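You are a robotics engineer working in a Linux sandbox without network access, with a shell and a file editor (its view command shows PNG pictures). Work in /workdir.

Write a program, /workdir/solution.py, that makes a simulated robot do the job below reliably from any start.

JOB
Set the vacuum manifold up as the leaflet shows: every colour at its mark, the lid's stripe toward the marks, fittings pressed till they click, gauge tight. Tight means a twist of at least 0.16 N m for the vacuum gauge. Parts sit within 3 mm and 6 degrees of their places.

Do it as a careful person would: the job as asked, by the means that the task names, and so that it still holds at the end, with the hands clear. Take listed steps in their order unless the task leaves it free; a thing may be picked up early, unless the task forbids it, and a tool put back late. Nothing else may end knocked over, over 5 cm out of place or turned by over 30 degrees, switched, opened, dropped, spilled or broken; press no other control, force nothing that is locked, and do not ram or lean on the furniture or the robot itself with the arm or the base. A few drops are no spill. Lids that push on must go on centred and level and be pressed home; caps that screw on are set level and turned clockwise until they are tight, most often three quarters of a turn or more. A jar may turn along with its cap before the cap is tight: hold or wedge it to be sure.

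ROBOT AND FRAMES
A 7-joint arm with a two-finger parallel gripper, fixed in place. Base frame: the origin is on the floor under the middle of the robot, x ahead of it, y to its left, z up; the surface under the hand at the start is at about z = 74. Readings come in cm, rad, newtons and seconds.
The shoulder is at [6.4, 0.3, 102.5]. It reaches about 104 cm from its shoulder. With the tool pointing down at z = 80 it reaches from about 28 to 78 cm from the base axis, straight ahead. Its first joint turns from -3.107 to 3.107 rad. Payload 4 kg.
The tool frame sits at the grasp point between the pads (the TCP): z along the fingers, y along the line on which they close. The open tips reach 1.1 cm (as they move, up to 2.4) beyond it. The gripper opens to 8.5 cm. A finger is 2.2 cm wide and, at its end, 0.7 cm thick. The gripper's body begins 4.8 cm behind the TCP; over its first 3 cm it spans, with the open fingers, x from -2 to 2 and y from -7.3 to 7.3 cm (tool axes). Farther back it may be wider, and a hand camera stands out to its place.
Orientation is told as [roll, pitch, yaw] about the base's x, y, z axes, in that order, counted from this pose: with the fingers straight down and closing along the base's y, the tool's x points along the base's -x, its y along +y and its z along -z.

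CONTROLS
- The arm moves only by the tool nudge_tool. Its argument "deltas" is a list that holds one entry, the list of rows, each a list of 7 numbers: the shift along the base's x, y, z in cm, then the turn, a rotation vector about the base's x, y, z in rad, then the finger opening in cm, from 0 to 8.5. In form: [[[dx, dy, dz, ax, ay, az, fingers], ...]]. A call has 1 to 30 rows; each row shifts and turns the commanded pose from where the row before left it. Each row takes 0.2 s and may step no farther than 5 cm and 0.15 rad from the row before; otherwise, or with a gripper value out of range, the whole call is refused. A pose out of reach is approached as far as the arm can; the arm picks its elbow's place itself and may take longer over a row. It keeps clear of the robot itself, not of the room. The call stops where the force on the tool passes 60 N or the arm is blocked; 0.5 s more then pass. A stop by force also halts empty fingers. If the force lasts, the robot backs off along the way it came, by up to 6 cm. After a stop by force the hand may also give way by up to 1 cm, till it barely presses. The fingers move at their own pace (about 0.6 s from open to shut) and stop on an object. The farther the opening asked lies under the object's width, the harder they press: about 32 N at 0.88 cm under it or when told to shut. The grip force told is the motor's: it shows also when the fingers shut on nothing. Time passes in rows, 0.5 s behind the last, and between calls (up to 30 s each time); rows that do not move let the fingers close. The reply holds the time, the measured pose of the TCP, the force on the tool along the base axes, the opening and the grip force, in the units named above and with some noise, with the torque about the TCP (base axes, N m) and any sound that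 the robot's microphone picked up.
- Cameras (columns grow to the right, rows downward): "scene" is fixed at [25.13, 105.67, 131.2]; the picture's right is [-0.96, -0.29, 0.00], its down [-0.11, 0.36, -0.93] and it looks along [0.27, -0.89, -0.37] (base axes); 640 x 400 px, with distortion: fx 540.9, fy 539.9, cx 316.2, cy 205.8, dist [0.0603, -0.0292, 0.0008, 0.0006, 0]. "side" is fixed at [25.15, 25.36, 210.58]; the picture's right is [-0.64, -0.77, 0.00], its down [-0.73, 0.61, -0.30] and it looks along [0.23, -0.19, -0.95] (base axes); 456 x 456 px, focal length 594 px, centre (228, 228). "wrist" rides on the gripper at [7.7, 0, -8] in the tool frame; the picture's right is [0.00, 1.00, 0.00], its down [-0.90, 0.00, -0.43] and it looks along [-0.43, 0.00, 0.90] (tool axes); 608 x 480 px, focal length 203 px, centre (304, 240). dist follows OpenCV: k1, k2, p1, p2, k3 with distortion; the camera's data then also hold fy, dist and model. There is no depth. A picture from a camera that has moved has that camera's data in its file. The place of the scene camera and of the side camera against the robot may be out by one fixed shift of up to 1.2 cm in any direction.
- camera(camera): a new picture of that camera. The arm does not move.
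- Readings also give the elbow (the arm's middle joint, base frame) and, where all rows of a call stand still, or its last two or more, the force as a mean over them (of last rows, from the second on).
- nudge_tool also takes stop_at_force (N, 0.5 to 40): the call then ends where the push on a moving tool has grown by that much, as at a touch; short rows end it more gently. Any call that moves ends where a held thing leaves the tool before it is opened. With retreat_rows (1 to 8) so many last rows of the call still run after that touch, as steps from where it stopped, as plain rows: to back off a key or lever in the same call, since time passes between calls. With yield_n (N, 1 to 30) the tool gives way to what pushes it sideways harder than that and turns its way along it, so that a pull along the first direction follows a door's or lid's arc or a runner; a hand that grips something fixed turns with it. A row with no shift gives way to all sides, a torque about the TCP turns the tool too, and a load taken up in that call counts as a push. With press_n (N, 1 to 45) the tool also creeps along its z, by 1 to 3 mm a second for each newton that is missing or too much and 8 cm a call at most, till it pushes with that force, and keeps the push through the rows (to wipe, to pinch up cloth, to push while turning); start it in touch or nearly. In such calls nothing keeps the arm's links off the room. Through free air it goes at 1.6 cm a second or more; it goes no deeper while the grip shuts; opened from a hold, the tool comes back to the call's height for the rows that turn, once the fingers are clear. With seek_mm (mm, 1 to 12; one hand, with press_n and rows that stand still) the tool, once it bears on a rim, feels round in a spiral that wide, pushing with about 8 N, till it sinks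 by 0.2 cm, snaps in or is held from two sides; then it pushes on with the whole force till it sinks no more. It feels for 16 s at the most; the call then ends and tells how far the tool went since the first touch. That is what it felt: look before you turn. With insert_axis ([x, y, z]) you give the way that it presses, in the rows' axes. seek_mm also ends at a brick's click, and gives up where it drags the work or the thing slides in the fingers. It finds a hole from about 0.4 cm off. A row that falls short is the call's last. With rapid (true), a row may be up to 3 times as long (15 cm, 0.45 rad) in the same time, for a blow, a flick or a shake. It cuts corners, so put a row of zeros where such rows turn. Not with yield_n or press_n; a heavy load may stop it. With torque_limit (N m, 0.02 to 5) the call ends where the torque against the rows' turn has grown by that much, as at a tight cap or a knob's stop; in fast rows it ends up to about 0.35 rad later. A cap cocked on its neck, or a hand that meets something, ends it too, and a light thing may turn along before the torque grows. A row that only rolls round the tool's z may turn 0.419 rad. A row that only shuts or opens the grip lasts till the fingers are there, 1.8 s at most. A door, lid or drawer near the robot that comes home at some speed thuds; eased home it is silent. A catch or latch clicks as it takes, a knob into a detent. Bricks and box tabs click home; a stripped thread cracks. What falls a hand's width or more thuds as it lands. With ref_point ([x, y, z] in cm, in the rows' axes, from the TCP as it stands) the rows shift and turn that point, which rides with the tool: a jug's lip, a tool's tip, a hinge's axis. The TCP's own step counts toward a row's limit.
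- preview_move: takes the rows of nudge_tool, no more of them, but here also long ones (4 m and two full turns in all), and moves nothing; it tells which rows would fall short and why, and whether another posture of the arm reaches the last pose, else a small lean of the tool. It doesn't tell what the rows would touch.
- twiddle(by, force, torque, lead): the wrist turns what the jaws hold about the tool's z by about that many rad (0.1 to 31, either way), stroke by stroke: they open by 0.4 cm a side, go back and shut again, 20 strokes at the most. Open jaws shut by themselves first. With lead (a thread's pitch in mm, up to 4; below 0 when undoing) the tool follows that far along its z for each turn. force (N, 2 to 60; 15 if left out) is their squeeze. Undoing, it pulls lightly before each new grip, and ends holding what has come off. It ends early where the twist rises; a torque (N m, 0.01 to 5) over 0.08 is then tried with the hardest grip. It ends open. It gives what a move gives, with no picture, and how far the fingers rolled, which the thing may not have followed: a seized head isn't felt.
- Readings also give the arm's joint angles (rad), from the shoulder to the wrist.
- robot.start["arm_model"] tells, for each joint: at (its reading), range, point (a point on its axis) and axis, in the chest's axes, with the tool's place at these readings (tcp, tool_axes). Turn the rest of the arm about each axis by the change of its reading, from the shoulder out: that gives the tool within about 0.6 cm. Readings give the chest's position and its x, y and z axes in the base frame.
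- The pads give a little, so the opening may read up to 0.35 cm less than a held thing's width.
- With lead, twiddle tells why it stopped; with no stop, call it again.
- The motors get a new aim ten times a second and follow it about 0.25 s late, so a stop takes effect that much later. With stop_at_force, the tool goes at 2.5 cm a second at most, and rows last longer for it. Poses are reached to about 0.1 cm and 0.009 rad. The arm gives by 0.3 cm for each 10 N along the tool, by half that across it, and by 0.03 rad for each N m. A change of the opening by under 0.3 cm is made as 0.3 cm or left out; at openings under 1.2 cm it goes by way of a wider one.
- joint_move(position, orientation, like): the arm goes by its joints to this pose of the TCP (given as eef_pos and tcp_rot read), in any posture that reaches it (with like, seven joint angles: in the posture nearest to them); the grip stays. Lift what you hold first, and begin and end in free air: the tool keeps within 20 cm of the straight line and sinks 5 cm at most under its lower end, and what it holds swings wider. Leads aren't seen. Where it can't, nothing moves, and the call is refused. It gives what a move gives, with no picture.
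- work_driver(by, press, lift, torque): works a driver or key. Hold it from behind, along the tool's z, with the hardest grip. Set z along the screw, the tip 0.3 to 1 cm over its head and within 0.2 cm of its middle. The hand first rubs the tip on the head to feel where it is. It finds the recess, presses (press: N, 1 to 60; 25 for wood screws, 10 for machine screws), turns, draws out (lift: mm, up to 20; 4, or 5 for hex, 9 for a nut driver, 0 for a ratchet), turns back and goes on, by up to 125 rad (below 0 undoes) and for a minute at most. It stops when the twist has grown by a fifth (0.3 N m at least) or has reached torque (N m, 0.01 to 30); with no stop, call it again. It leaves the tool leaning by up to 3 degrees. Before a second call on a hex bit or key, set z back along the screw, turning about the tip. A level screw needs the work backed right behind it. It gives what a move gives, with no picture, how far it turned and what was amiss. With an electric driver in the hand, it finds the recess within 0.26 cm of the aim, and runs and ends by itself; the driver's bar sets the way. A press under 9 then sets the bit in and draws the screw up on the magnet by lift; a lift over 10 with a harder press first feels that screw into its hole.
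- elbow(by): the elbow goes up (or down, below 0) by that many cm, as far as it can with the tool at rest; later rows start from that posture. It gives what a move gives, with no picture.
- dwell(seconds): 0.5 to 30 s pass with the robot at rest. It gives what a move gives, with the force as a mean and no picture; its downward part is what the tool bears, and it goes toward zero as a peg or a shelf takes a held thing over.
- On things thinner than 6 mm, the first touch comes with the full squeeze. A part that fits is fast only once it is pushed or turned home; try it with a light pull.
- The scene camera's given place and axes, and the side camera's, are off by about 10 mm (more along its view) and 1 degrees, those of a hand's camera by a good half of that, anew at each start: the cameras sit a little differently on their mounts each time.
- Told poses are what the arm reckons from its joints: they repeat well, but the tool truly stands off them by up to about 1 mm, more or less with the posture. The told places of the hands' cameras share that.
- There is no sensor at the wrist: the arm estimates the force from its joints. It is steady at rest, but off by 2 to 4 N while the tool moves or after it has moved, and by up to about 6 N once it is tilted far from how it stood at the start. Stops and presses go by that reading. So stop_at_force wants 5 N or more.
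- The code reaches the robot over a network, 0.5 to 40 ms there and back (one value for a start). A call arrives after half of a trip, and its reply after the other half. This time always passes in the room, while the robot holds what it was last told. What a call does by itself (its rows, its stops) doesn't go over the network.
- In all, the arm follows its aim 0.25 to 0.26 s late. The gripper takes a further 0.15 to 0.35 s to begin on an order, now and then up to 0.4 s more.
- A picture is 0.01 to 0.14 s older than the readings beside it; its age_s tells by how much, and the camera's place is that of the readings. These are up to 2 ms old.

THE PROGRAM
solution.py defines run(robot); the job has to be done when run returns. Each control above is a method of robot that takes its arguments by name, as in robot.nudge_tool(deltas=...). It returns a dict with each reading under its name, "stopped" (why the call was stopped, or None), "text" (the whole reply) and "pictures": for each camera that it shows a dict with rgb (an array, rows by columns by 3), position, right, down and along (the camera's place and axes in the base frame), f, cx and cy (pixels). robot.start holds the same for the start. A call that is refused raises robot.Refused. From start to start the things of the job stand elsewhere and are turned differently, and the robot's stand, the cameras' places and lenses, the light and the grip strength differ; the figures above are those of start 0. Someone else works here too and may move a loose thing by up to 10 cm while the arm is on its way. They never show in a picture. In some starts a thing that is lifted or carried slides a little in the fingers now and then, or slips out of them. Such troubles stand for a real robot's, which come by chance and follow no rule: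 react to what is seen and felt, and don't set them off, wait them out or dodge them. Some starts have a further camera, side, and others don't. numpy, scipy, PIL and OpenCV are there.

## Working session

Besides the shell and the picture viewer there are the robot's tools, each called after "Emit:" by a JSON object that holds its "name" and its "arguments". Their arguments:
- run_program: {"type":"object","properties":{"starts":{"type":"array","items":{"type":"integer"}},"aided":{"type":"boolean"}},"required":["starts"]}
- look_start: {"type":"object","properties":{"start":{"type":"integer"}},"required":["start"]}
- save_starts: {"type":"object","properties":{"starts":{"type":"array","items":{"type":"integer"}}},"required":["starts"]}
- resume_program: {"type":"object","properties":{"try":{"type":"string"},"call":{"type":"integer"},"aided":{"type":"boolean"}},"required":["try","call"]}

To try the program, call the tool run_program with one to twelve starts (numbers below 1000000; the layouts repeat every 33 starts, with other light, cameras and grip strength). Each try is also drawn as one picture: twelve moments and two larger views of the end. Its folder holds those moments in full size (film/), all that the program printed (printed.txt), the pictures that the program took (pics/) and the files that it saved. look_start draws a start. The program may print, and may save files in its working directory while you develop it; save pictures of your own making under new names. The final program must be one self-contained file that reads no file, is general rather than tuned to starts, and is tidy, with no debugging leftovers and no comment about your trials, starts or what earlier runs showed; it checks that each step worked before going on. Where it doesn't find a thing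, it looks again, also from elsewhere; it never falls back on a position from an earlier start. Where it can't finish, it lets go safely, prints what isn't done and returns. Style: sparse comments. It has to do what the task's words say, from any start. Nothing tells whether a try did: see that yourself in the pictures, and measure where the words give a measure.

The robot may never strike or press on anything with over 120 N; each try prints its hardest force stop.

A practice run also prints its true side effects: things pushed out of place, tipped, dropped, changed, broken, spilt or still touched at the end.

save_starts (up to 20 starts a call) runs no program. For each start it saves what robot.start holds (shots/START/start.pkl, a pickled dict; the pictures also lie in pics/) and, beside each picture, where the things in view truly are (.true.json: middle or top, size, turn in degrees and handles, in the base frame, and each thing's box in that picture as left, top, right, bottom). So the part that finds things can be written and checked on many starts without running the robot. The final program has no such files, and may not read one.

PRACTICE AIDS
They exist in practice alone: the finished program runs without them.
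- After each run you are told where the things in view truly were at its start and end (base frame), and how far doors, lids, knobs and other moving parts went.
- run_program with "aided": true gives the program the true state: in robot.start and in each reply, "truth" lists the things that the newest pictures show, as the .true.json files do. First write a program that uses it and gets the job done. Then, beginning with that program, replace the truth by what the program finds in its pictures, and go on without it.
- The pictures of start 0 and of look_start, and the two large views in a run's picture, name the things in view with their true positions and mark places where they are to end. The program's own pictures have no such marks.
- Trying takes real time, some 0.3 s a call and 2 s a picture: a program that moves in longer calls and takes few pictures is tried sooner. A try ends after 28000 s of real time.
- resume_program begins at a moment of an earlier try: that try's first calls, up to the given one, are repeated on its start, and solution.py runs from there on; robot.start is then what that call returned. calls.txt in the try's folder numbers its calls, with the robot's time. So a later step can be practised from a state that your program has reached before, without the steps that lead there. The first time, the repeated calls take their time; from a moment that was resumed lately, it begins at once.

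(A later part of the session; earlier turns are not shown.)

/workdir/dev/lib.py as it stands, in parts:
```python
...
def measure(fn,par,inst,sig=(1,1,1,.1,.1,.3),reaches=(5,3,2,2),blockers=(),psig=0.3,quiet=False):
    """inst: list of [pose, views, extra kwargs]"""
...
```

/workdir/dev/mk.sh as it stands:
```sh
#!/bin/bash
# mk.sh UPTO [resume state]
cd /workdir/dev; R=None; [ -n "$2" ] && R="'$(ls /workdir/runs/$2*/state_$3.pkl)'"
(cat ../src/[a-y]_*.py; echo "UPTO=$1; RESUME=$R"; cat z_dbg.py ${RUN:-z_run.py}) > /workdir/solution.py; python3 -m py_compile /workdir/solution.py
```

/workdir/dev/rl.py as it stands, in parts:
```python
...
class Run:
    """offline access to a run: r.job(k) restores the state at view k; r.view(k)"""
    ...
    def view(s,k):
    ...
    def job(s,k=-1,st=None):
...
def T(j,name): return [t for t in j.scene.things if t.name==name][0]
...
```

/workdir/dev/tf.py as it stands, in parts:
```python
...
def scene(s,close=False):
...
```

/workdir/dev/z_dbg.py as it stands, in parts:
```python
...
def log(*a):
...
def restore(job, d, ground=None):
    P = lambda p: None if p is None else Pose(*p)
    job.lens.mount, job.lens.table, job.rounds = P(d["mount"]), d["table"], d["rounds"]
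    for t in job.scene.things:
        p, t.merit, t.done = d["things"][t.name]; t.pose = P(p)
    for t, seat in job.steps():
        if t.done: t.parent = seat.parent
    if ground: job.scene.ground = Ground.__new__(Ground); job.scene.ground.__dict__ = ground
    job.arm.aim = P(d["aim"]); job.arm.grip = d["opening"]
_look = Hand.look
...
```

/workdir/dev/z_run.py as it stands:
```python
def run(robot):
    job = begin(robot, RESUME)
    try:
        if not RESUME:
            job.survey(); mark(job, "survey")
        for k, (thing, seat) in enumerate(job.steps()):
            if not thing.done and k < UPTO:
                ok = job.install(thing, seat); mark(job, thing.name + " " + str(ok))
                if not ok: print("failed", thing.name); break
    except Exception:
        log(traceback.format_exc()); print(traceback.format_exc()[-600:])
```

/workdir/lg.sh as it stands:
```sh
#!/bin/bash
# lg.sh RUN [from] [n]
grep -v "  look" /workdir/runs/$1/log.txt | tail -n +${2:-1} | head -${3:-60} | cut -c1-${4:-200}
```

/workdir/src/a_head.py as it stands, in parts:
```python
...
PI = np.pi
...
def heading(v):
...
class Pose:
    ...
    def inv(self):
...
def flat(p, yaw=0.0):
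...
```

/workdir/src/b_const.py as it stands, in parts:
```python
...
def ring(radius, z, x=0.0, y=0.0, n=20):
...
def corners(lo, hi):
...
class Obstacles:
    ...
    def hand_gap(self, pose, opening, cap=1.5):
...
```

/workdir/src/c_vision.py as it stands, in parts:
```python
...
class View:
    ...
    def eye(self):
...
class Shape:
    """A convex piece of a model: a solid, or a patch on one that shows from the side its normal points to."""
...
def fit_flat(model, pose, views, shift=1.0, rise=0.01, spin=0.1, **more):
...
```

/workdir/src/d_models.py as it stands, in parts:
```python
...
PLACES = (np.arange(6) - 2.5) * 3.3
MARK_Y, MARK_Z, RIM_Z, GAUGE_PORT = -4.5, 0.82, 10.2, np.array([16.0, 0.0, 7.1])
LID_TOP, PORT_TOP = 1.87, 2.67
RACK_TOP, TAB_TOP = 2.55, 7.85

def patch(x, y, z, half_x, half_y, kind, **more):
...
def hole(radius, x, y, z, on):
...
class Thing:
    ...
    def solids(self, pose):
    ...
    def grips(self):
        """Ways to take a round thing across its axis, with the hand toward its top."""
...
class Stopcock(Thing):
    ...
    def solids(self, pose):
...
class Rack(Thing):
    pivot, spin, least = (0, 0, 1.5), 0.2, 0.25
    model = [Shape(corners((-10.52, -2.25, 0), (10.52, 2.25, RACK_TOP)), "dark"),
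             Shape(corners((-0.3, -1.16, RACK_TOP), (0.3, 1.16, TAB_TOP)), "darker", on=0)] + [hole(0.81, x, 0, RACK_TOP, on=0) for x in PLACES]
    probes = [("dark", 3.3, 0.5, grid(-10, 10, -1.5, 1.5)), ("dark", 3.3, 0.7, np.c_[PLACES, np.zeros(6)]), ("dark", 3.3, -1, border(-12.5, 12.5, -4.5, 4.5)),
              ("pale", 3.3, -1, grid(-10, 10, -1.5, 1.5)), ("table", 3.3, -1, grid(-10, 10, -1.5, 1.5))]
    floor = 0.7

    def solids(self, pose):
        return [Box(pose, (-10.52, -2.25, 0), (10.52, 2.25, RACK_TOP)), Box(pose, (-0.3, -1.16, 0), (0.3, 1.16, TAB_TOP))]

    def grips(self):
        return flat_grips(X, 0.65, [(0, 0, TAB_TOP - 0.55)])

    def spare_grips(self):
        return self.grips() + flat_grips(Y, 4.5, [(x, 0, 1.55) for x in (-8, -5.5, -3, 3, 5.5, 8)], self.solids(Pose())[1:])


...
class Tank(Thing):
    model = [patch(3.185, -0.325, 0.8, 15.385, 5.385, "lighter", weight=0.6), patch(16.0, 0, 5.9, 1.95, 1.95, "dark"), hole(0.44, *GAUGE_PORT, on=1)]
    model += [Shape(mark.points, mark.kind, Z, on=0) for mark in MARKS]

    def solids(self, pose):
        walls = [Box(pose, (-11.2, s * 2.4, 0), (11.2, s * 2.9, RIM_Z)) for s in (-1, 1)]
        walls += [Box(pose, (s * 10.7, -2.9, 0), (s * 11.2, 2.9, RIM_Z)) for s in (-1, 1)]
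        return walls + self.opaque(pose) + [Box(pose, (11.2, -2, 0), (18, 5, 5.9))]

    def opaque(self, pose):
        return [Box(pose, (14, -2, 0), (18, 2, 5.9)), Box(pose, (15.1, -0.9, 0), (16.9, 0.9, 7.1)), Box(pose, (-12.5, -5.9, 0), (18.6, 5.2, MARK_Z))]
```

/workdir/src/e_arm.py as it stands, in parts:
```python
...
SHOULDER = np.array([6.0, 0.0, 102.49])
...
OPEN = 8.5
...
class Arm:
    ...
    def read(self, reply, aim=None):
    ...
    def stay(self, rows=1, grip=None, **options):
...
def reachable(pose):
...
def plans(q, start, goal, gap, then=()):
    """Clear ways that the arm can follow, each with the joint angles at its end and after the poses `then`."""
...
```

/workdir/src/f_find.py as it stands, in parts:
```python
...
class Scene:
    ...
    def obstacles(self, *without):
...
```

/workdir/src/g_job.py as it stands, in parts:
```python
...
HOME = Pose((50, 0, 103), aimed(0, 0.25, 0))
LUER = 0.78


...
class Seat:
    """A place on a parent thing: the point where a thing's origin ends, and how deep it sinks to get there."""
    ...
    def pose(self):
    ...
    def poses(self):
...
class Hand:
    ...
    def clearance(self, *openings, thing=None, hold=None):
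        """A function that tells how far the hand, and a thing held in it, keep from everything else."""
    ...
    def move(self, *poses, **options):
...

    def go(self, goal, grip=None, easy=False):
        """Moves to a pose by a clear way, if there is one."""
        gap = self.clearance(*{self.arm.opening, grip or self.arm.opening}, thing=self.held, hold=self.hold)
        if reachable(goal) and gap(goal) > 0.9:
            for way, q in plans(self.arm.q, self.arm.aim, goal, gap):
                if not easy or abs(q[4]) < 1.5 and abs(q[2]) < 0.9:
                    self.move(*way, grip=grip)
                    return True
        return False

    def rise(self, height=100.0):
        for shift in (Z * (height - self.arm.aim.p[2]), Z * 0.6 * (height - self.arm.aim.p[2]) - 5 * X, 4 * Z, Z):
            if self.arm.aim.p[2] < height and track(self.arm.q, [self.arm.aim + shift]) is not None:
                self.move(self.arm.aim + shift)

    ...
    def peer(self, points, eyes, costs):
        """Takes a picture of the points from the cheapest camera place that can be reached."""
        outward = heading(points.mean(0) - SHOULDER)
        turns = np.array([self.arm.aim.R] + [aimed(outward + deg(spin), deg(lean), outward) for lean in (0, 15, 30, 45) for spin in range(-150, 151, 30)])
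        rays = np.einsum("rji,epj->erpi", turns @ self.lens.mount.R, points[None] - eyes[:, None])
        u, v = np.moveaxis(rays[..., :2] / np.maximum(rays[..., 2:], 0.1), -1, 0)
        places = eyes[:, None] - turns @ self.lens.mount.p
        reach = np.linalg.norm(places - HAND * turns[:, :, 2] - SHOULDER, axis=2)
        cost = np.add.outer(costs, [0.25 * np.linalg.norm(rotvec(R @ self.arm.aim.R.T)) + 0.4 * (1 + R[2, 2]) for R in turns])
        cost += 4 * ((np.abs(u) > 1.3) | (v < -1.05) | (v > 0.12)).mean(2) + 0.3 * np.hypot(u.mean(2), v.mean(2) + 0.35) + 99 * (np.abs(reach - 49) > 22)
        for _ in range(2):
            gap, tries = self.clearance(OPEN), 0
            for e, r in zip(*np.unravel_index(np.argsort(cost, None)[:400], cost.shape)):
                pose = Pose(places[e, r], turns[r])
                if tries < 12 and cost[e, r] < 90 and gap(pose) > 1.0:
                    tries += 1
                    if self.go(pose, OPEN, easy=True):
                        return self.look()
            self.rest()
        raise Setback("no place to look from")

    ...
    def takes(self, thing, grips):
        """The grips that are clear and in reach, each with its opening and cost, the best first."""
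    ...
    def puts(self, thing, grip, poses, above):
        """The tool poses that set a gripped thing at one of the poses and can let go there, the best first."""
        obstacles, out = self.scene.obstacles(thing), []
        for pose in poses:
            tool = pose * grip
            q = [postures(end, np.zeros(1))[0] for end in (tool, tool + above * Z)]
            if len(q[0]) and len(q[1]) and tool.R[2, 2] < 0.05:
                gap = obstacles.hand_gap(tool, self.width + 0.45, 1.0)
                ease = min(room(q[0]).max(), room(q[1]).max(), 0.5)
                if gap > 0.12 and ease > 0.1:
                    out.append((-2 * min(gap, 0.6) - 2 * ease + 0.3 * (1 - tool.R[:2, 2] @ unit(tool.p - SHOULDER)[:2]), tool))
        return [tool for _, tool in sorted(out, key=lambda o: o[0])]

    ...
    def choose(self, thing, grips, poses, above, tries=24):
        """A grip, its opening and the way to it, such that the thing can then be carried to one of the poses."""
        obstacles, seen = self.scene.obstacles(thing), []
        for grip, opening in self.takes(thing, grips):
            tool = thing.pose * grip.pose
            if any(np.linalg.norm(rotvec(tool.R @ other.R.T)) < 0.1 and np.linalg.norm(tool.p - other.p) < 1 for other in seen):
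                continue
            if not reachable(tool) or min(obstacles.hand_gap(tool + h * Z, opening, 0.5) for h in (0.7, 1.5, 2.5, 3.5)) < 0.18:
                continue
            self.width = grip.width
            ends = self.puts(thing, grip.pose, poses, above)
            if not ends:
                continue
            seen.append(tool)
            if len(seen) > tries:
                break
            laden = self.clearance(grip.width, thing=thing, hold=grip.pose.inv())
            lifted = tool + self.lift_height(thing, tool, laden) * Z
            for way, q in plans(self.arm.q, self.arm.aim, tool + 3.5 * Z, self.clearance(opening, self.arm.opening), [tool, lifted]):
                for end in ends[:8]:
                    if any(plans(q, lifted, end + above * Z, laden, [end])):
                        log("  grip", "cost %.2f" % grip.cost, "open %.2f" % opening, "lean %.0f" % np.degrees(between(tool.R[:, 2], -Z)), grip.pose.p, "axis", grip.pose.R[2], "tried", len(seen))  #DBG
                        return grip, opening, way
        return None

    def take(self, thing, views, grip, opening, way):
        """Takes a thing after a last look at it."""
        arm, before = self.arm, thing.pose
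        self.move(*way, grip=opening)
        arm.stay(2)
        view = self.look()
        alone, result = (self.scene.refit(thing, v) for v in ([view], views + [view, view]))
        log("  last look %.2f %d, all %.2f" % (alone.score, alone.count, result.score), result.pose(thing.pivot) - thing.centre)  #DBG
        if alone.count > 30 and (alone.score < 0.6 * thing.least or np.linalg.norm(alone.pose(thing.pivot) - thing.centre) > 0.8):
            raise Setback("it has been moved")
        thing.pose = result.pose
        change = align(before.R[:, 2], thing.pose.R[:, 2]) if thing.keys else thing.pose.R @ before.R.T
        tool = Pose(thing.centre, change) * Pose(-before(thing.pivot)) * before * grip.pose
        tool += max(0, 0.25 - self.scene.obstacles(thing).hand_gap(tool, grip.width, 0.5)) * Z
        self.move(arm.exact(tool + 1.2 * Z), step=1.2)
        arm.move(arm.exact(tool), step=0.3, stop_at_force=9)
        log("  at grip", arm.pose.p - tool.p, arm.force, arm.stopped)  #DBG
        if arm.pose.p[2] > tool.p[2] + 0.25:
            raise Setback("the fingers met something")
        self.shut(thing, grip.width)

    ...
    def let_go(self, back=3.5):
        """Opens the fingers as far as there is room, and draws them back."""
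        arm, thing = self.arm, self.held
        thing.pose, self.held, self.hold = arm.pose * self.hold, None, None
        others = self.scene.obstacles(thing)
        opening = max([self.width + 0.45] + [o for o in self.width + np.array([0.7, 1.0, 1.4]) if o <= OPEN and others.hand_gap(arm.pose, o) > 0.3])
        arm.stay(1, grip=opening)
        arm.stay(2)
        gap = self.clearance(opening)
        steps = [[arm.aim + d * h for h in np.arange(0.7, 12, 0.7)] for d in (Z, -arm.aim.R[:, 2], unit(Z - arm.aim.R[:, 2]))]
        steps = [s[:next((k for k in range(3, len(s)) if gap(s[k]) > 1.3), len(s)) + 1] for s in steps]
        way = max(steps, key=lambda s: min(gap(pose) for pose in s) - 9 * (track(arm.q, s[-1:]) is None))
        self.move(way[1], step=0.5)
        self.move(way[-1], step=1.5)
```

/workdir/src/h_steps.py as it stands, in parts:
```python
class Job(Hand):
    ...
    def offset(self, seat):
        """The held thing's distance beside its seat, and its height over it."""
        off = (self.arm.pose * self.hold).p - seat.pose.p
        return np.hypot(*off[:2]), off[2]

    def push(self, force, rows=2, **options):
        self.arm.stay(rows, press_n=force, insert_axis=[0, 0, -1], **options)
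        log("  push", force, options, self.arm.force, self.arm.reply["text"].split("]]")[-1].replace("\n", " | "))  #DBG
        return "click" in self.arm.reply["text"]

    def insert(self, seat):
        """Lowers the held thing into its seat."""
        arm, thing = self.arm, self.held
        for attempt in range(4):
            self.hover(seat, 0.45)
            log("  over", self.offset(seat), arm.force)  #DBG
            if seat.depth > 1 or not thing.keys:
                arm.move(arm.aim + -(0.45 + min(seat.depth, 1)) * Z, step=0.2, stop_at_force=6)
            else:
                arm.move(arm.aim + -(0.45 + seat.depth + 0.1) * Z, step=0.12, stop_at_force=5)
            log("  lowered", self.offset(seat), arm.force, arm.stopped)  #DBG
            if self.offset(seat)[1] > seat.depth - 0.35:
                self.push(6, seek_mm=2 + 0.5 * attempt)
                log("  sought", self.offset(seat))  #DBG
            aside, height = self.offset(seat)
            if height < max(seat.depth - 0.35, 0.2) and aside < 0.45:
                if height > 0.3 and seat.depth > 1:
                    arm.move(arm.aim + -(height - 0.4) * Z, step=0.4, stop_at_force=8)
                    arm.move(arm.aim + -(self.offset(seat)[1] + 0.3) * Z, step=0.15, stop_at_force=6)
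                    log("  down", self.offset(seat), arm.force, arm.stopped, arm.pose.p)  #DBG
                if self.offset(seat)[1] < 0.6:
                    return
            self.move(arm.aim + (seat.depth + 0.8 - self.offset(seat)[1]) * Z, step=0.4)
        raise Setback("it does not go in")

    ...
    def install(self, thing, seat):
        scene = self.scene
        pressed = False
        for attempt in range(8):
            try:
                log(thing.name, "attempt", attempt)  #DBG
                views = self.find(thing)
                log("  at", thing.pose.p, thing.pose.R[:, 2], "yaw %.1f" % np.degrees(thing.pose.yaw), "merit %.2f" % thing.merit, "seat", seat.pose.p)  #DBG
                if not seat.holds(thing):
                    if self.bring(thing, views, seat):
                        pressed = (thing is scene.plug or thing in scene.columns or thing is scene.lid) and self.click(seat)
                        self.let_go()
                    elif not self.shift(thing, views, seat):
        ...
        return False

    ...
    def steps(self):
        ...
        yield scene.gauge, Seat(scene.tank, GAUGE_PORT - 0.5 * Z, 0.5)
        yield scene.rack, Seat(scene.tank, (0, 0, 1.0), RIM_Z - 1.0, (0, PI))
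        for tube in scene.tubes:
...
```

View /workdir/v/a.png

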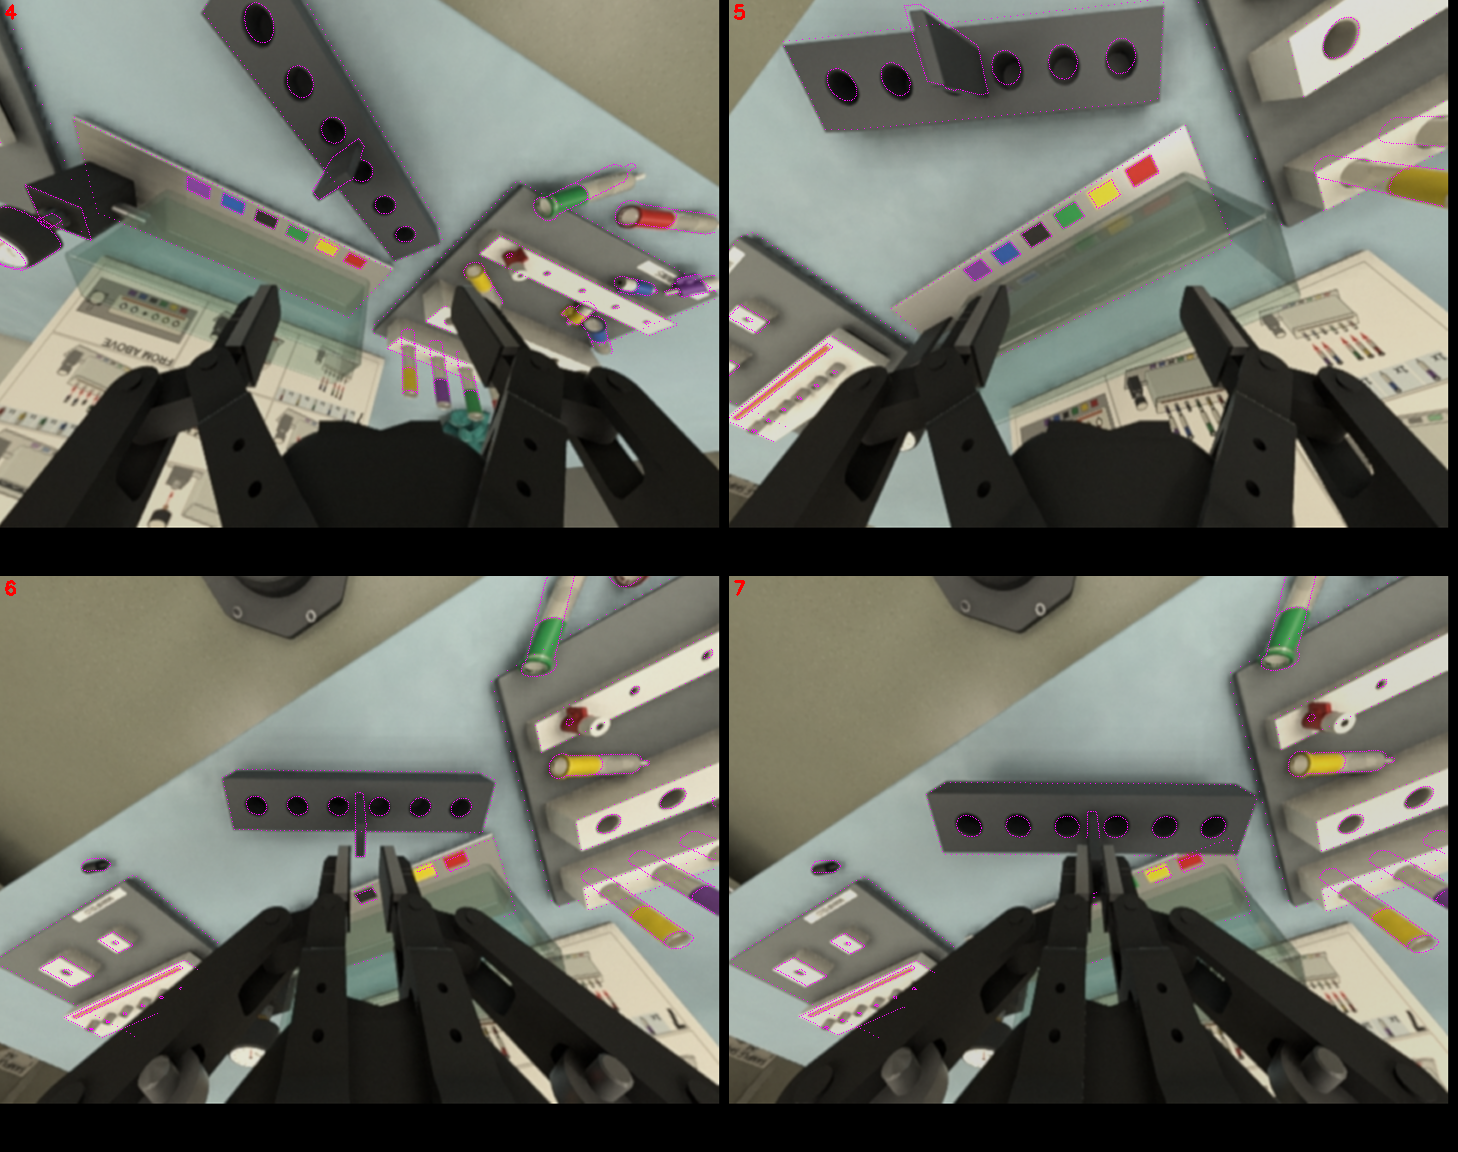

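```bash
cd /workdir; cat > dev/sub.py <<'E'
def sub(f,a,b,n=1):
    f='/workdir/'+f; s=open(f).read(); assert s.count(a)>=1,(f,a); open(f,'w').write(s.replace(a,b) if n==0 else s.replace(a,b,n))
def between_(f,a,b,new):
    f='/workdir/'+f; s=open(f).read(); i=s.index(a); j=s.index(b,i) if b else len(s); open(f,'w').write(s[:i]+new+s[j:])
A,B,C,D,E,F,G,H=['src/'+n+'.py' for n in 'a_head b_const c_vision d_models e_arm f_find g_job h_steps'.split()]
E
cd dev; python3 - <<'E'
from sub import *
between_(G,'    def go(self','    def rise(','''    def set_fingers(self, opening):
        """Opens or closes the empty fingers, after rising till they have room for it."""
        arm = self.arm
        if abs(opening - arm.opening) > 0.15:
            gap = self.clearance(*np.linspace(arm.opening, opening, 4))
            self.rise(arm.aim.p[2] + next((h for h in range(12) if gap(arm.aim + h * Z) > 0.7), 12))
            arm.stay(1, grip=opening)

    def go(self, goal, easy=False):
        """Moves to a pose by a clear way, if there is one."""
        gap = self.clearance(self.arm.opening, thing=self.held, hold=self.hold)
        if reachable(goal) and gap(goal) > 0.9:
            for way, q in plans(self.arm.q, self.arm.aim, goal, gap):
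                if not easy or abs(q[4]) < 1.5 and abs(q[2]) < 0.9:
                    self.move(*way)
                    return True
        return False

''')
sub(G,'''        outward = heading(points.mean(0) - SHOULDER)
''','''        self.set_fingers(OPEN)
        outward = heading(points.mean(0) - SHOULDER)
''')
sub(G,'gap, tries = self.clearance(OPEN), 0','gap, tries = self.clearance(OPEN, 5.0, 1.0), 0')
sub(G,'self.go(pose, OPEN, easy=True)','self.go(pose, easy=True)')
sub(G,'self.clearance(opening, self.arm.opening), [tool, lifted])','self.clearance(opening), [tool, lifted])')
sub(H,'self.clearance(opening, self.arm.opening)','self.clearance(opening)')
sub(G,'''        self.move(*way, grip=opening)
''','''        self.set_fingers(opening)
        self.move(*way)
''')
E
./mk.sh 7 011_start1 79
```

```text
(no output)
```

Emit:
{"name": "resume_program", "arguments": {"try": "011_start1", "call": 79}}

```text
start 1: the program ran to its end; ended at 546 s after 139 calls; force stops 0; side effects: none; picture: runs/015_start1/film.png
truly, at the start (base frame, cm): manifold tank middle [68.4, -10.3, 79.1], turned -93.0 degrees; collection rack middle [81.5, -45.6, 78.8], turned -32.0 degrees; manifold lid middle [64.0, -41.2, 76.4], turned -88.0 degrees; red collection tube middle [71.7, 24.7, 79.2], turned -90.0 degrees; yellow collection tube middle [71.7, 12.1, 79.2], turned -90.0 degrees; green collection tube middle [71.7, 20.5, 79.2], turned -90.0 degrees; blue collection tube middle [71.7, 28.9, 79.2], turned -90.0 degrees; purple collection tube middle [71.7, 16.3, 79.2], turned -90.0 degrees; red stopcock middle [55.4, 12.1, 77.1], turned -90.0 degrees; red filter column middle [47.8, 20.9, 74.8], turned -157.0 degrees; yellow stopcock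 middle [58.7, 23.9, 75.6], turned -70.0 degrees; yellow filter column middle [60.4, 14.2, 75.9], turned -20.0 degrees; green stopcock middle [69.2, 24.2, 75.6], turned -2.0 degrees; green filter column middle [48.8, 13.3, 75.2], turned -179.0 degrees; blanking plug middle [47.7, -30.3, 74.6], turned 74.0 degrees; blue stopcock middle [53.5, 24.5, 75.6], turned 13.0 degrees
truly, at the end (base frame, cm): manifold tank middle [68.4, -10.3, 79.1], turned -92.0 degrees; collection rack middle [68.7, -7.0, 79.3], turned -93.0 degrees; manifold lid middle [64.0, -41.2, 76.4], turned -88.0 degrees; red collection tube middle [71.7, 24.7, 79.2], turned -90.0 degrees; yellow collection tube middle [71.7, 12.1, 79.2], turned -90.0 degrees; green collection tube middle [71.7, 20.5, 79.2], turned -90.0 degrees; blue collection tube middle [71.7, 28.9, 79.2], turned -90.0 degrees; purple collection tube middle [71.7, 16.3, 79.2], turned -90.0 degrees; red stopcock middle [55.4, 12.1, 77.1], turned -90.0 degrees; red filter column middle [47.8, 20.9, 74.8], turned -157.0 degrees; yellow stopcock middle [58.7, 23.9, 75.6], turned -70.0 degrees; yellow filter column middle [60.4, 14.2, 75.9], turned -20.0 degrees; green stopcock middle [69.2, 24.2, 75.6], turned -2.0 degrees; green filter column middle [48.8, 13.3, 75.2], turned -179.0 degrees; blanking plug middle [47.7, -30.3, 74.6], turned 74.0 degrees; blue stopcock middle [53.5, 24.5, 75.6], turned 13.0 degrees
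failed red tube
```

```bash
cd /workdir; ./lg.sh 015_start1 14 70 200
```

```text
 106   299   at [54.07 -3.98 74.02] [0. 0. 1.] yaw 60.1 merit 0.57 seat [68.97 -7.23 75.  ]
 106   299   grip cost 0.00 open 1.75 lean 0 [0.   0.   8.64] axis [ 0.  0. -1.] tried 1
 110   309   last look 0.68 349, all 0.61 [-0.01 -0.04  0.02]
 112   311   at grip [-0.04 -0.04  0.02] [-1.5  0.3  1.8] None
 113   313   shut 0.61 of 0.65 42.9 [-1.3  0.3  1.9] None
 116   315   hold firm 0.67 331 [ 0.02  0.    0.03  0.    0.01  0.   -0.  ] slid 0.67 [ 0.04  0.01  0.06  0.    0.    0.   -0.  ]
 118   321   hold firm 0.62 331 [ 0.   -0.01 -0.   -0.   -0.01  0.   -0.  ] slid 0.64 [ 0.14 -0.01 -0.06 -0.   -0.03  0.   -0.  ]
 118   321   sight tank 0.66 103 [ 0.02  0.01 -0.05] [0.03 0.06]
 118   321   hover error [ 0.29  0.27 -1.19  0.   -0.01  0.01]
 120   322   hold firm 0.62 330 [ 0.01  0.    0.    0.   -0.    0.   -0.  ] slid 0.64 [ 0.16  0.   -0.06  0.   -0.02 -0.    0.  ]
 120   322   sight tank 0.76 94 [ 0.   -0.02  0.06] [0.03 0.06]
 120   322   hover error [ 0.05 -0.08  0.   -0.   -0.   -0.  ]
 122   324   over [0.11 9.69] [-1.3  0.3 -0.2]
 123   325   lowered [0.12 9.17] [-0.5  0.1  1.8] stopped in row 7: the force on the tool changed by as much as was asked; the commanded pose now lies on the row's line, as far along as the tool got
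 124   342   push 6 {'seek_mm': 2.0} [0.2 2.1 4.4] 
 124   342   sought [0.13 9.09]
 126   344   hold firm 0.62 331 [ 0.01  0.   -0.    0.    0.   -0.    0.  ] slid 0.62 [ 0.13  0.01 -0.07  0.01 -0.01 -0.    0.  ]
 126   344   sight tank 0.77 93 [ 0.01  0.01 -0.02] [0.03 0.06]
 126   344   hover error [ 0.05  0.3  -0.05  0.    0.01 -0.  ]
 128   344   hold firm 0.61 331 [ 0.01  0.   -0.01  0.   -0.    0.   -0.  ] slid 0.62 [ 0.12  0.01 -0.08  0.   -0.02  0.   -0.  ]
 128   344   sight tank 0.74 95 [ 0.01 -0.03  0.  ] [0.03 0.07]
 128   344   hover error [ 0.17  0.01  0.15  0.   -0.01  0.01]
 130   346   over [0.03 9.69] [-2.1 -0.8  0.4]
 131   348   lowered [0.07 9.14] [-1.6 -2.3  0.4] stopped in row 7: the force on the tool changed by as much as was asked; the commanded pose now lies on the row's line, as far along as the tool got
 132   362   push 6 {'seek_mm': 2.5} [-0.9  1.   0.3] 
 132   362   sought [0.34 1.1 ]
 134   364   down [0.33 0.45] [-1.5 -0.2  3. ] stopped in row 6: the force on the tool changed by as much as was asked; the commanded pose now lies on the row's line, as far along as the tool got [68.
 138   368 rack attempt 2
 143   372   refit rack 0.39 784 [ 0.19 -0.15  0.03]
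 143   372   searched ['red stopcock'] missing ['red stopcock']
 143   372   at [68.92 -7.28 75.48] [-0.01  0.    1.  ] yaw -93.0 merit 0.39 seat [69.01 -7.25 75.  ]
 143   372   grip cost 0.00 open 1.75 lean 0 [0.   0.   8.64] axis [ 0.  0. -1.] tried 1
 147   377   last look 0.40 350, all 0.39 [-0.02 -0.02  0.01]
 149   379   at grip [-0.01  0.03 -0.05] [0.1 0.1 1.5] None
 150   380   shut 0.61 of 0.65 43.2 [-0.8 -0.5  1.2] None
 153   383   hold firm 0.60 327 [-0.    0.01  0.02  0.   -0.02  0.   -0.  ] slid 0.62 [ 0.11  0.03  0.06  0.01 -0.04  0.   -0.  ]
 155   384   hold firm 0.61 328 [ 0.01  0.01  0.02  0.   -0.    0.   -0.  ] slid 0.61 [ 0.11  0.01  0.04  0.   -0.03  0.   -0.  ]
 155   384   sight tank 0.67 100 [-0.01  0.02  0.  ] [0.03 0.06]
 155   384   hover error [ 0.07  0.1  -1.02 -0.   -0.01  0.  ]
 157   386   over [0.09 9.64] [-0.6 -0.3  0.7]
 158   388   lowered [0.02 9.23] [-0.6 -0.5 -0.1] stopped in row 7: the force on the tool changed by as much as was asked; the commanded pose now lies on the row's line, as far along as the tool got
 159   398   push 6 {'seek_mm': 2.0} [-1.9  1.   0.4] 
 159   398   sought [0.28 1.19]
 161   401   down [0.31 0.5 ] [-1.4 -0.7  2.2] stopped in row 5: the force on the tool changed by as much as was asked; the commanded pose now lies on the row's line, as far along as the tool got [68.
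 165   405 rack attempt 3
 170   409   refit rack 0.37 809 [ 0.08 -0.02 -0.15]
 170   409   searched ['red stopcock'] missing ['red stopcock']
 170   409   at [68.79 -7.12 75.35] [ 0. -0.  1.] yaw -92.8 merit 0.37 seat [69.01 -7.23 75.  ]
 170   409 MARK rack True real 127
 170   409 red tube attempt 0
 174   414   refit red tube 0.68 202 [-0.08  0.01 -0.13]
 174   414   refit green tube 0.47 212 [-0.07  0.01 -0.09]
 174   414   refit blue tube 0.51 217 [-0.04 -0.03 -0.02]
 174   414   refit green stopcock 0.63 70 [-0.09  0.01 -0.12]
 174   414   searched ['red stopcock'] missing ['red stopcock']
 174   414   at [71.67 24.62 75.26] [ 0.01 -0.    1.  ] yaw -0.2 merit 0.68 seat [69.18  1.12 75.73]
 174   414   SETBACK no grip
 176   428 red tube attempt 1
 180   430   refit parts tray 0.75 1029 [-0.06  0.01 -0.01]
 180   430   refit red tube 0.69 206 [-0.01 -0.03 -0.06]
 180   430   refit green tube 0.49 214 [ 0.   -0.03 -0.05]
 180   430   refit blue tube 0.51 218 [-0.02 -0.02 -0.08]
 180   430   refit green stopcock 0.67 69 [-0.11 -0.04 -0.21]
 180   430   searched ['red stopcock'] missing ['red stopcock']
 180   430   at [71.7  24.63 75.2 ] [ 0.   -0.01  1.  ] yaw -0.2 merit 0.69 seat [69.18  1.12 75.73]
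 180   430   SETBACK no grip
 182   443 red tube attempt 2
 186   446   refit parts tray 0.74 1031 [-0.01  0.   -0.  ]
 186   446   refit red tube 0.68 208 [-0.    0.03  0.02]
 186   446   refit green tube 0.49 212 [-0.03  0.01 -0.02]
```

```bash
cd /workdir/dev; grep -n "seek_mm" ../runs/015_start1/replies.txt | sed 's/joint angles.*chest axes/.../' | cut -c1-700; python3 - <<'E'
from rl import *
import time
r=Run('015_start1'); j=r.job(len(r.S)-1)
t=T(j,'red tube'); seat=list(j.steps())[2][1]
tk=j.takes(t,t.grips()); print(len(tk))
ob=j.scene.obstacles(t)
for g,o in tk[:6]:
    j.width=g.width
    print(g.pose.p,g.pose.R[2],o,len(j.puts(t,g.pose,seat.poses(),3.8)))
g=tk[0][0]
print([round(ob.hand_gap(p*g.pose,g.width+0.45),2) for p in seat.poses()])
print(j.scene.tank.pose.inv()(seat.pose.p))
E
```

```text
45:124 nudge_tool {'press_n': 6, 'insert_axis': [0, 0, -1], 'seek_mm': 2.0} 2 clock: 342.5 | eef_pos: [68.87, -7.34, 92.78] | tcp_rot: [0.002, 0.019, 3.095] | force: [0.2, 2.1, 4.4] | mean force: [-0.87, 0.56, 6.19] | torque: [0.07, -0.34, 0.36] | opening: 0.61 | gripper_force: 42.9 | ...: [[1.0, 0.0, 0.0001], [0.0, 1.0, -0.0001], [-0.0001, 0.0001, 1.0]]
53:132 nudge_tool {'press_n': 6, 'insert_axis': [0, 0, -1], 'seek_mm': 2.5} 2 clock: 361.6 | eef_pos: [68.61, -7.41, 84.78] | tcp_rot: [-0.028, 0.004, 3.096] | force: [-0.9, 1.0, 0.3] | mean force: [-0.17, 0.75, 2.75] | torque: [-0.16, -0.34, 0.08] | opening: 0.61 | gripper_force: 42.7 | ...: [[1.0, 0.0, 0.0], [0.0, 1.0, 0.0], [0.0, 0.0, 1.0]]
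80:159 nudge_tool {'press_n': 6, 'insert_axis': [0, 0, -1], 'seek_mm': 2.0} 2 clock: 398.2 | eef_pos: [68.59, -7.1, 84.81] | tcp_rot: [0.019, 0.035, 3.098] | force: [-1.9, 1.0, 0.4] | mean force: [-0.87, 0.93, 1.45] | torque: [-0.05, -0.33, 0.06] | opening: 0.61 | gripper_force: 42.9 | ...: [[1.0, 0.0, 0.0], [0.0, 1.0, 0.0], [0.0, 0.0, 1.0]]
468
[0.   0.   8.75] [ 0.  0. -1.] 2.66 0
[0.   0.   8.75] [ 0.  0. -1.] 2.66 0
[0.   0.   8.75] [ 0.  0. -1.] 2.66 0
[0.   0.   8.75] [ 0. -0. -1.] 2.66 0
[0.   0.   8.75] [ 0. -0. -1.] 2.66 0
[0.   0.   8.75] [ 0.  0. -1.] 2.66 0
[np.float64(-0.15), np.float64(-0.23), np.float64(-0.22), np.float64(-0.0), np.float64(-0.04), np.float64(-0.09), np.float64(0.02), np.float64(-0.09), np.float64(-0.04), np.float64(-0.0), np.float64(-0.22), np.float64(-0.23), np.float64(-0.15), np.float64(-0.23), np.float64(-0.22), np.float64(-0.0), np.float64(-0.04), np.float64(-0.09), np.float64(0.02), np.float64(-0.09), np.float64(-0.04), np.float64(-0.0), np.float64(-0.22), np.float64(-0.23)]
[-8.35 -0.22  1.73]
```

```bash
cd /workdir/dev; grep -n "look" ../runs/015_start1/log.txt | grep -v last | awk '{printf "%s:%s ", $2,$5}'; echo; python3 rl.py 015_start1 2 2.6 140 rack 19:21 20:21 13:15 14:15
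```

```text
82:0 84:1 88:2 94:3 104:4 106:5 110:6 116:7 118:8 120:9 126:10 128:11 141:12 143:13 147:14 153:15 155:16 168:17 170:18 172:19 174:20 178:21 180:22 184:23 186:24 190:25 192:26 196:27 198:28 202:29 204:30 208:31 210:32 214:33 216:34 
```

View /workdir/v/a.png

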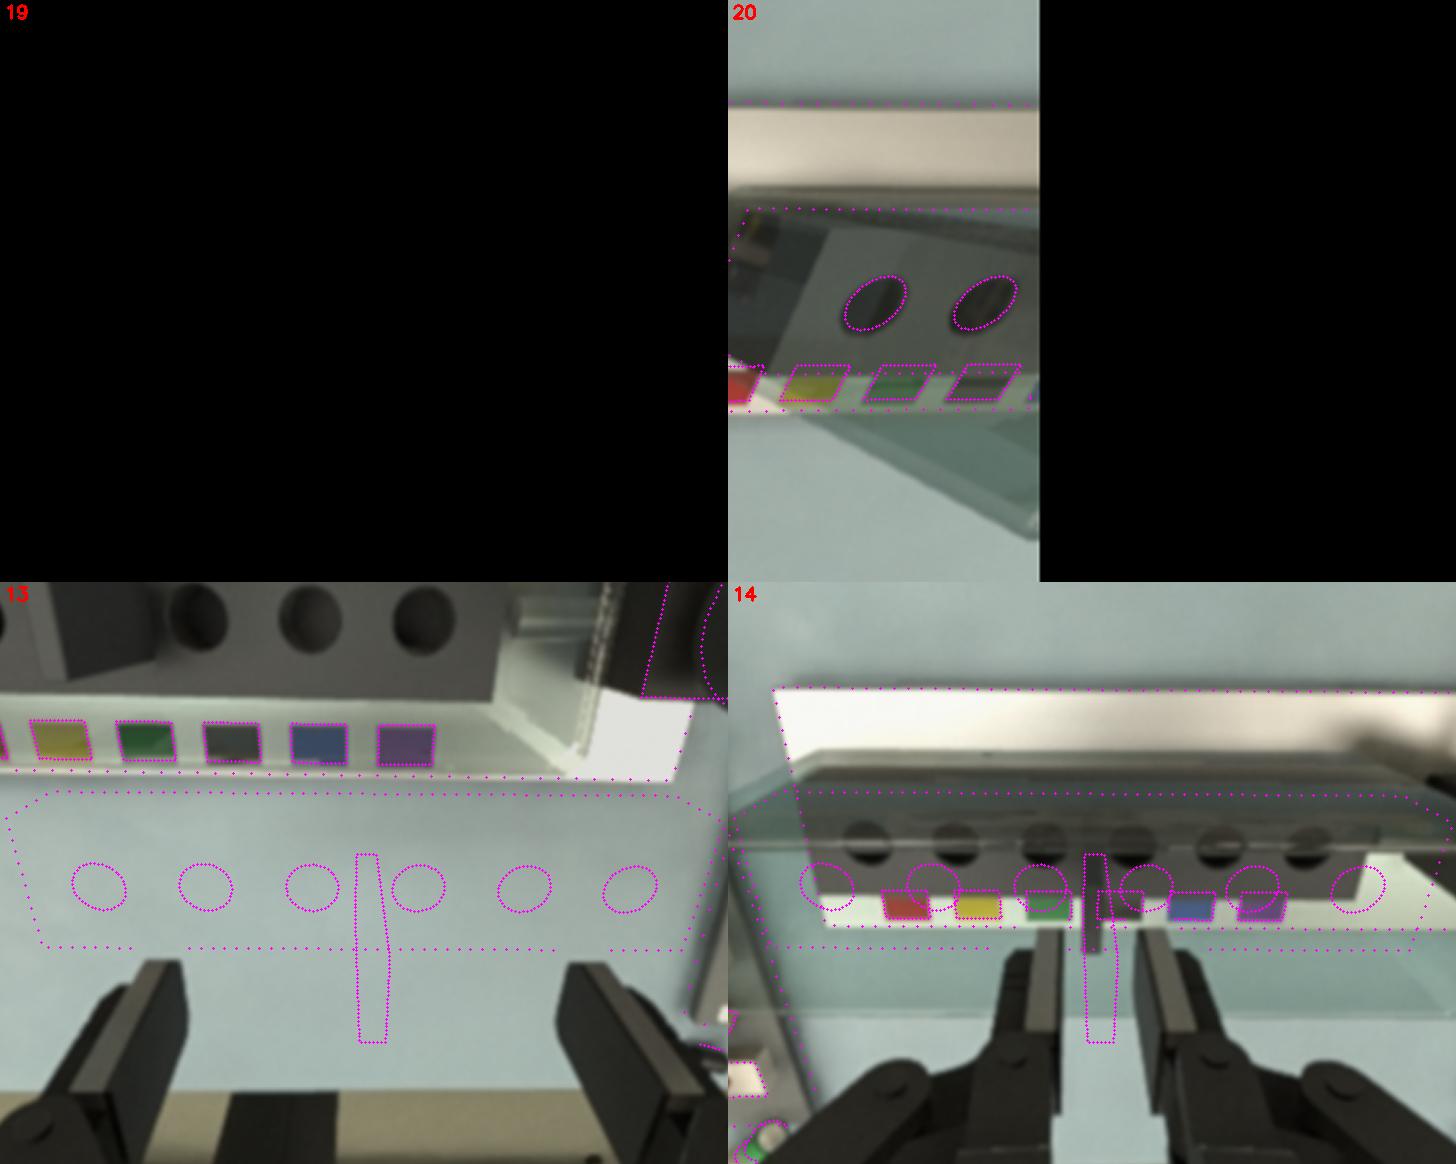

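```bash
cd /workdir/dev; python3 - <<'E'
from rl import *
r=Run('015_start1')
def rack(L,W,H,rad,tw,tl,th):
    return [Shape(corners((-L,-W,0),(L,W,H)),"dark"),Shape(corners((-tw,-tl,H),(tw,tl,th)),"darker",on=0)]+[hole(rad,x,0,H,on=0) for x in PLACES]
V=lambda *k:[r.view(i) for i in k]
a=r.job(6).scene.rack.pose; b=r.job(19).scene.rack.pose
a=flat((*a.p[:2],74),a.yaw)
p,q=measure(rack,dict(L=10.52,W=2.25,H=2.55,rad=0.81,tw=0.25,tl=1.16,th=7.85),[[a,V(4,5,6)]],sig=(1,1,.001,.001,.001,.3))
p,q=measure(rack,dict(L=10.52,W=2.25,H=2.55,rad=0.81,tw=0.25,tl=1.16,th=7.85),[[b,V(17,18)]],sig=(1,1,1,.001,.001,.3))
t=r.job(19).scene.tank
for k in (12,13,17,18,14):
    v=r.view(k); f=fit_flat(t.model,t.pose,[v],blockers=Rack('r').solids(b)); 
    holes=[Shape(ring(0.83,2.55,x),"darker",normal=Z) for x in PLACES]
    g=fit_flat(holes,flat((*b.p[:2],75.35),b.yaw),[v],rise=0.01)
    print(k,v.eye.p,f.pose.p,np.degrees(f.pose.yaw).round(2),'%.2f'%f.score,f.count,g.pose.p,np.degrees(g.pose.yaw).round(2),'%.2f'%g.score,g.count,f.pose.inv()(g.pose.p))
E
```

```text
{'L': 10.457, 'W': 2.216, 'H': 2.614, 'rad': 0.85, 'tw': 0.26, 'tl': 1.156, 'th': 7.877} mad 0.24
    [54.08 -4.   74.  ] yaw 60.0 z [-0.  0.  1.]
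{'L': 10.526, 'W': 2.227, 'H': 2.437, 'rad': 0.885, 'tw': 0.284, 'tl': 1.169, 'th': 7.989} mad 0.29
    [68.79 -7.11 75.52] yaw -92.7 z [-0. -0.  1.]
12 [72.05 -1.66 94.84] [68.9  -7.23 74.  ] -92.64 0.50 385 [68.84 -7.35 75.35] -93.26 0.57 194 [ 0.11 -0.05  1.35]
13 [ 68.8  -13.74  94.81] [68.92 -7.25 74.  ] -92.71 0.33 483 [68.89 -7.25 75.35] -92.65 0.52 216 [ 0.   -0.02  1.35]
17 [68.69 -0.56 94.96] [68.91 -7.23 74.  ] -92.67 0.46 394 [68.81 -7.1  75.35] -93.03 0.52 211 [-0.12 -0.1   1.35]
18 [ 68.71 -13.62  94.83] [68.91 -7.3  74.  ] -92.7 0.35 476 [68.83 -7.11 75.35] -92.41 0.50 216 [-0.19 -0.09  1.35]
14 [76.67 -7.09 96.09] [68.97 -7.23 74.  ] -92.67 0.54 283 [68.81 -7.28 75.35] -92.98 0.57 150 [ 0.06 -0.15  1.35]
```

```bash
cd /workdir/dev; python3 - <<'E'
from sub import *
sub(D,'RACK_TOP, TAB_TOP = 2.55, 7.85','TANK_FLOOR, RACK_TOP, TAB_TOP = 1.35, 2.6, 7.88')
between_(D,'    model = [Shape(corners((-10.52','    probes = [("dark", 3.3','''    model = [Shape(corners((-10.48, -2.22, 0), (10.48, 2.22, RACK_TOP)), "dark", weight=0.5),
             Shape(corners((-0.27, -1.16, RACK_TOP), (0.27, 1.16, TAB_TOP)), "darker", on=0, weight=0.5)] + [hole(0.87, x, 0, RACK_TOP, on=0) for x in PLACES]
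''')
sub(D,'"lighter", weight=0.6), patch(16.0','"lighter", weight=0.2), patch(16.0')
sub(G,'''                gap = obstacles.hand_gap(tool, self.width + 0.45, 1.0)
''','''                gap = min(obstacles.hand_gap(tool, self.width, 1.0), obstacles.hand_gap(tool, self.width + 0.4, 1.0) + 0.15)
''')
sub(G,'if gap > 0.12 and ease > 0.1:','if gap > 0.1 and ease > 0.1:')
sub(G,'out.append((-2 * min(gap, 0.6) - 2 * ease','out.append((-5 * min(gap, 0.6) - 2 * ease')
sub(G,'max([self.width + 0.45] + [o for o in self.width + np.array([0.7, 1.0, 1.4])','max([self.width + 0.3] + [o for o in self.width + np.array([0.5, 0.7, 1.0, 1.4])')
sub(H,'Seat(scene.tank, (0, 0, 1.0), RIM_Z - 1.0, (0, PI))','Seat(scene.tank, (0, 0, TANK_FLOOR), RIM_Z - TANK_FLOOR, (0, PI))')
sub(H,'self.push(6, seek_mm=2 + 0.5 * attempt)','self.push(6, seek_mm=(2 if thing.keys else 3) + 0.5 * attempt)')
sub(H,'''        return np.hypot(*off[:2]), off[2]
''','''        log("    off", off @ seat.pose.R, "tilt", (self.arm.pose * self.hold).R[:2, 2])  #DBG
        return np.hypot(*off[:2]), off[2]
''') if 0 else 0
sub(H,'''    def push(self''','''    def where(self, seat):  #DBG
        now = self.arm.pose * self.hold  #DBG
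        return "%s tilt %s F %s" % ((now.p - seat.pose.p) @ seat.pose.R, (now.R[:2, 2] * 57.3).round(1), self.arm.force)  #DBG

    def push(self''')
import re
s=open('/workdir/'+H).read()
s=re.sub(r'(log\("  (over|lowered|sought|down|pressed|eased)",(?: force,)?) self.offset\(seat\)(, (self\.)?arm.force)?',r'\1 self.where(seat)',s).replace('arm.stopped, arm.pose.p)','bool(arm.stopped))').replace('self.where(seat), arm.stopped)','self.where(seat), bool(arm.stopped))')
s=s.replace('''        log("  push", force, options, self.arm.force, self.arm.reply["text"].split("]]")[-1].replace("\\n", " | "))  #DBG\n''','''        log("  push", force, options, {k: v for k, v in self.arm.reply.items() if k not in KNOWN})  #DBG\n''')
open('/workdir/'+H,'w').write(s)
s=open('z_dbg.py').read()
s+='''
KNOWN={'clock','eef_pos','tcp_rot','force','torque','opening','gripper_force','joint angles','elbow',"joints allow a turn about the tool's z of",'chest position','chest axes','text','pictures','mean force'}
'''
open('z_dbg.py','w').write(s)
s=open('z_run.py').read()
open('z_run.py','w').write(s)
sub(H,'for attempt in range(8):','for attempt in range(TRIES):')
sub(G,'LUER = 0.78','LUER = 0.78\nTRIES = 5')
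E
./mk.sh 8 015_start1 170
```

```text
(no output)
```

Emit:
{"name": "resume_program", "arguments": {"try": "015_start1", "call": 170}}

```text
start 1: the program ran to its end; ended at 420 s after 1 calls; force stops 0; side effects: none; picture: runs/016_start1/film.png
truly, at the start (base frame, cm): manifold tank middle [68.4, -10.3, 79.1], turned -93.0 degrees; collection rack middle [81.5, -45.6, 78.8], turned -32.0 degrees; manifold lid middle [64.0, -41.2, 76.4], turned -88.0 degrees; red collection tube middle [71.7, 24.7, 79.2], turned -90.0 degrees; yellow collection tube middle [71.7, 12.1, 79.2], turned -90.0 degrees; green collection tube middle [71.7, 20.5, 79.2], turned -90.0 degrees; blue collection tube middle [71.7, 28.9, 79.2], turned -90.0 degrees; purple collection tube middle [71.7, 16.3, 79.2], turned -90.0 degrees; red stopcock middle [55.4, 12.1, 77.1], turned -90.0 degrees; red filter column middle [47.8, 20.9, 74.8], turned -157.0 degrees; yellow stopcock middle [58.7, 23.9, 75.6], turned -70.0 degrees; yellow filter column middle [60.4, 14.2, 75.9], turned -20.0 degrees; green stopcock middle [69.2, 24.2, 75.6], turned -2.0 degrees; green filter column middle [48.8, 13.3, 75.2], turned -179.0 degrees; blanking plug middle [47.7, -30.3, 74.6], turned 74.0 degrees; blue stopcock middle [53.5, 24.5, 75.6], turned 13.0 degrees
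truly, at the end (base frame, cm): manifold tank middle [68.4, -10.3, 79.1], turned -92.0 degrees; collection rack middle [68.9, -7.2, 79.3], turned -92.0 degrees; manifold lid middle [64.0, -41.2, 76.4], turned -88.0 degrees; red collection tube middle [71.7, 24.7, 79.2], turned -90.0 degrees; yellow collection tube middle [71.7, 12.1, 79.2], turned -90.0 degrees; green collection tube middle [71.7, 20.5, 79.2], turned -90.0 degrees; blue collection tube middle [71.7, 28.9, 79.2], turned -90.0 degrees; purple collection tube middle [71.7, 16.3, 79.2], turned -90.0 degrees; red stopcock middle [55.4, 12.1, 77.1], turned -90.0 degrees; red filter column middle [47.8, 20.9, 74.8], turned -157.0 degrees; yellow stopcock middle [58.7, 23.9, 75.6], turned -70.0 degrees; yellow filter column middle [60.4, 14.2, 75.9], turned -20.0 degrees; green stopcock middle [69.2, 24.2, 75.6], turned -2.0 degrees; green filter column middle [48.8, 13.3, 75.2], turned -179.0 degrees; blanking plug middle [47.7, -30.3, 74.6], turned 74.0 degrees; blue stopcock middle [53.5, 24.5, 75.6], turned 13.0 degrees
not self.read(self.robot.nudge_tool(deltas=[rows], **options), None if "press_n" in options else part[-1]):
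                     ~~~~~~~~~~~~~~~~~~~~~^^^^^^^^^^^^^^^^^^^^^^^^^^
  File "solution.py", line 1846, in call
    _S["calls"] += 1; r = getattr(s.r, name)(**kw); _S["clock"] = r.get("clock", _S["clock"])
                          ~~~~~~~~~~~~~~~~~~^^^^^^
           ~~~~~~~~~~~~^^
Refused: 8.53 is not a number from 0 to 8.5
```

```bash
cd /workdir/dev; sed -i 's/job.arm.grip = d\["opening"\]/job.arm.grip = min(d["opening"], 8.5)/' z_dbg.py; ./mk.sh 8 015_start1 170
```

```text
(no output)
```

Emit:
{"name": "resume_program", "arguments": {"try": "015_start1", "call": 170}}

```text
start 1: the program ran to its end; ended at 545 s after 30 calls; force stops 0; side effects: none; picture: runs/017_start1/film.png
truly, at the start (base frame, cm): manifold tank middle [68.4, -10.3, 79.1], turned -93.0 degrees; collection rack middle [81.5, -45.6, 78.8], turned -32.0 degrees; manifold lid middle [64.0, -41.2, 76.4], turned -88.0 degrees; red collection tube middle [71.7, 24.7, 79.2], turned -90.0 degrees; yellow collection tube middle [71.7, 12.1, 79.2], turned -90.0 degrees; green collection tube middle [71.7, 20.5, 79.2], turned -90.0 degrees; blue collection tube middle [71.7, 28.9, 79.2], turned -90.0 degrees; purple collection tube middle [71.7, 16.3, 79.2], turned -90.0 degrees; red stopcock middle [55.4, 12.1, 77.1], turned -90.0 degrees; red filter column middle [47.8, 20.9, 74.8], turned -157.0 degrees; yellow stopcock middle [58.7, 23.9, 75.6], turned -70.0 degrees; yellow filter column middle [60.4, 14.2, 75.9], turned -20.0 degrees; green stopcock middle [69.2, 24.2, 75.6], turned -2.0 degrees; green filter column middle [48.8, 13.3, 75.2], turned -179.0 degrees; blanking plug middle [47.7, -30.3, 74.6], turned 74.0 degrees; blue stopcock middle [53.5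, 24.5, 75.6], turned 13.0 degrees
truly, at the end (base frame, cm): manifold tank middle [68.4, -10.3, 79.1], turned -92.0 degrees; collection rack middle [68.9, -7.2, 79.3], turned -92.0 degrees; manifold lid middle [64.0, -41.2, 76.4], turned -88.0 degrees; red collection tube middle [71.7, 24.7, 79.2], turned -90.0 degrees; yellow collection tube middle [71.7, 12.1, 79.2], turned -90.0 degrees; green collection tube middle [71.7, 20.5, 79.2], turned -90.0 degrees; blue collection tube middle [71.7, 28.9, 79.2], turned -90.0 degrees; purple collection tube middle [71.7, 16.3, 79.2], turned -90.0 degrees; red stopcock middle [55.4, 12.1, 77.1], turned -90.0 degrees; red filter column middle [47.8, 20.9, 74.8], turned -157.0 degrees; yellow stopcock middle [58.7, 23.9, 75.6], turned -70.0 degrees; yellow filter column middle [60.4, 14.2, 75.9], turned -20.0 degrees; green stopcock middle [69.2, 24.2, 75.6], turned -2.0 degrees; green filter column middle [48.8, 13.3, 75.2], turned -179.0 degrees; blanking plug middle [47.7, -30.3, 74.6], turned 74.0 degrees; blue stopcock middle [53.5, 24.5, 75.6], turned 13.0 degrees
failed red tube
```

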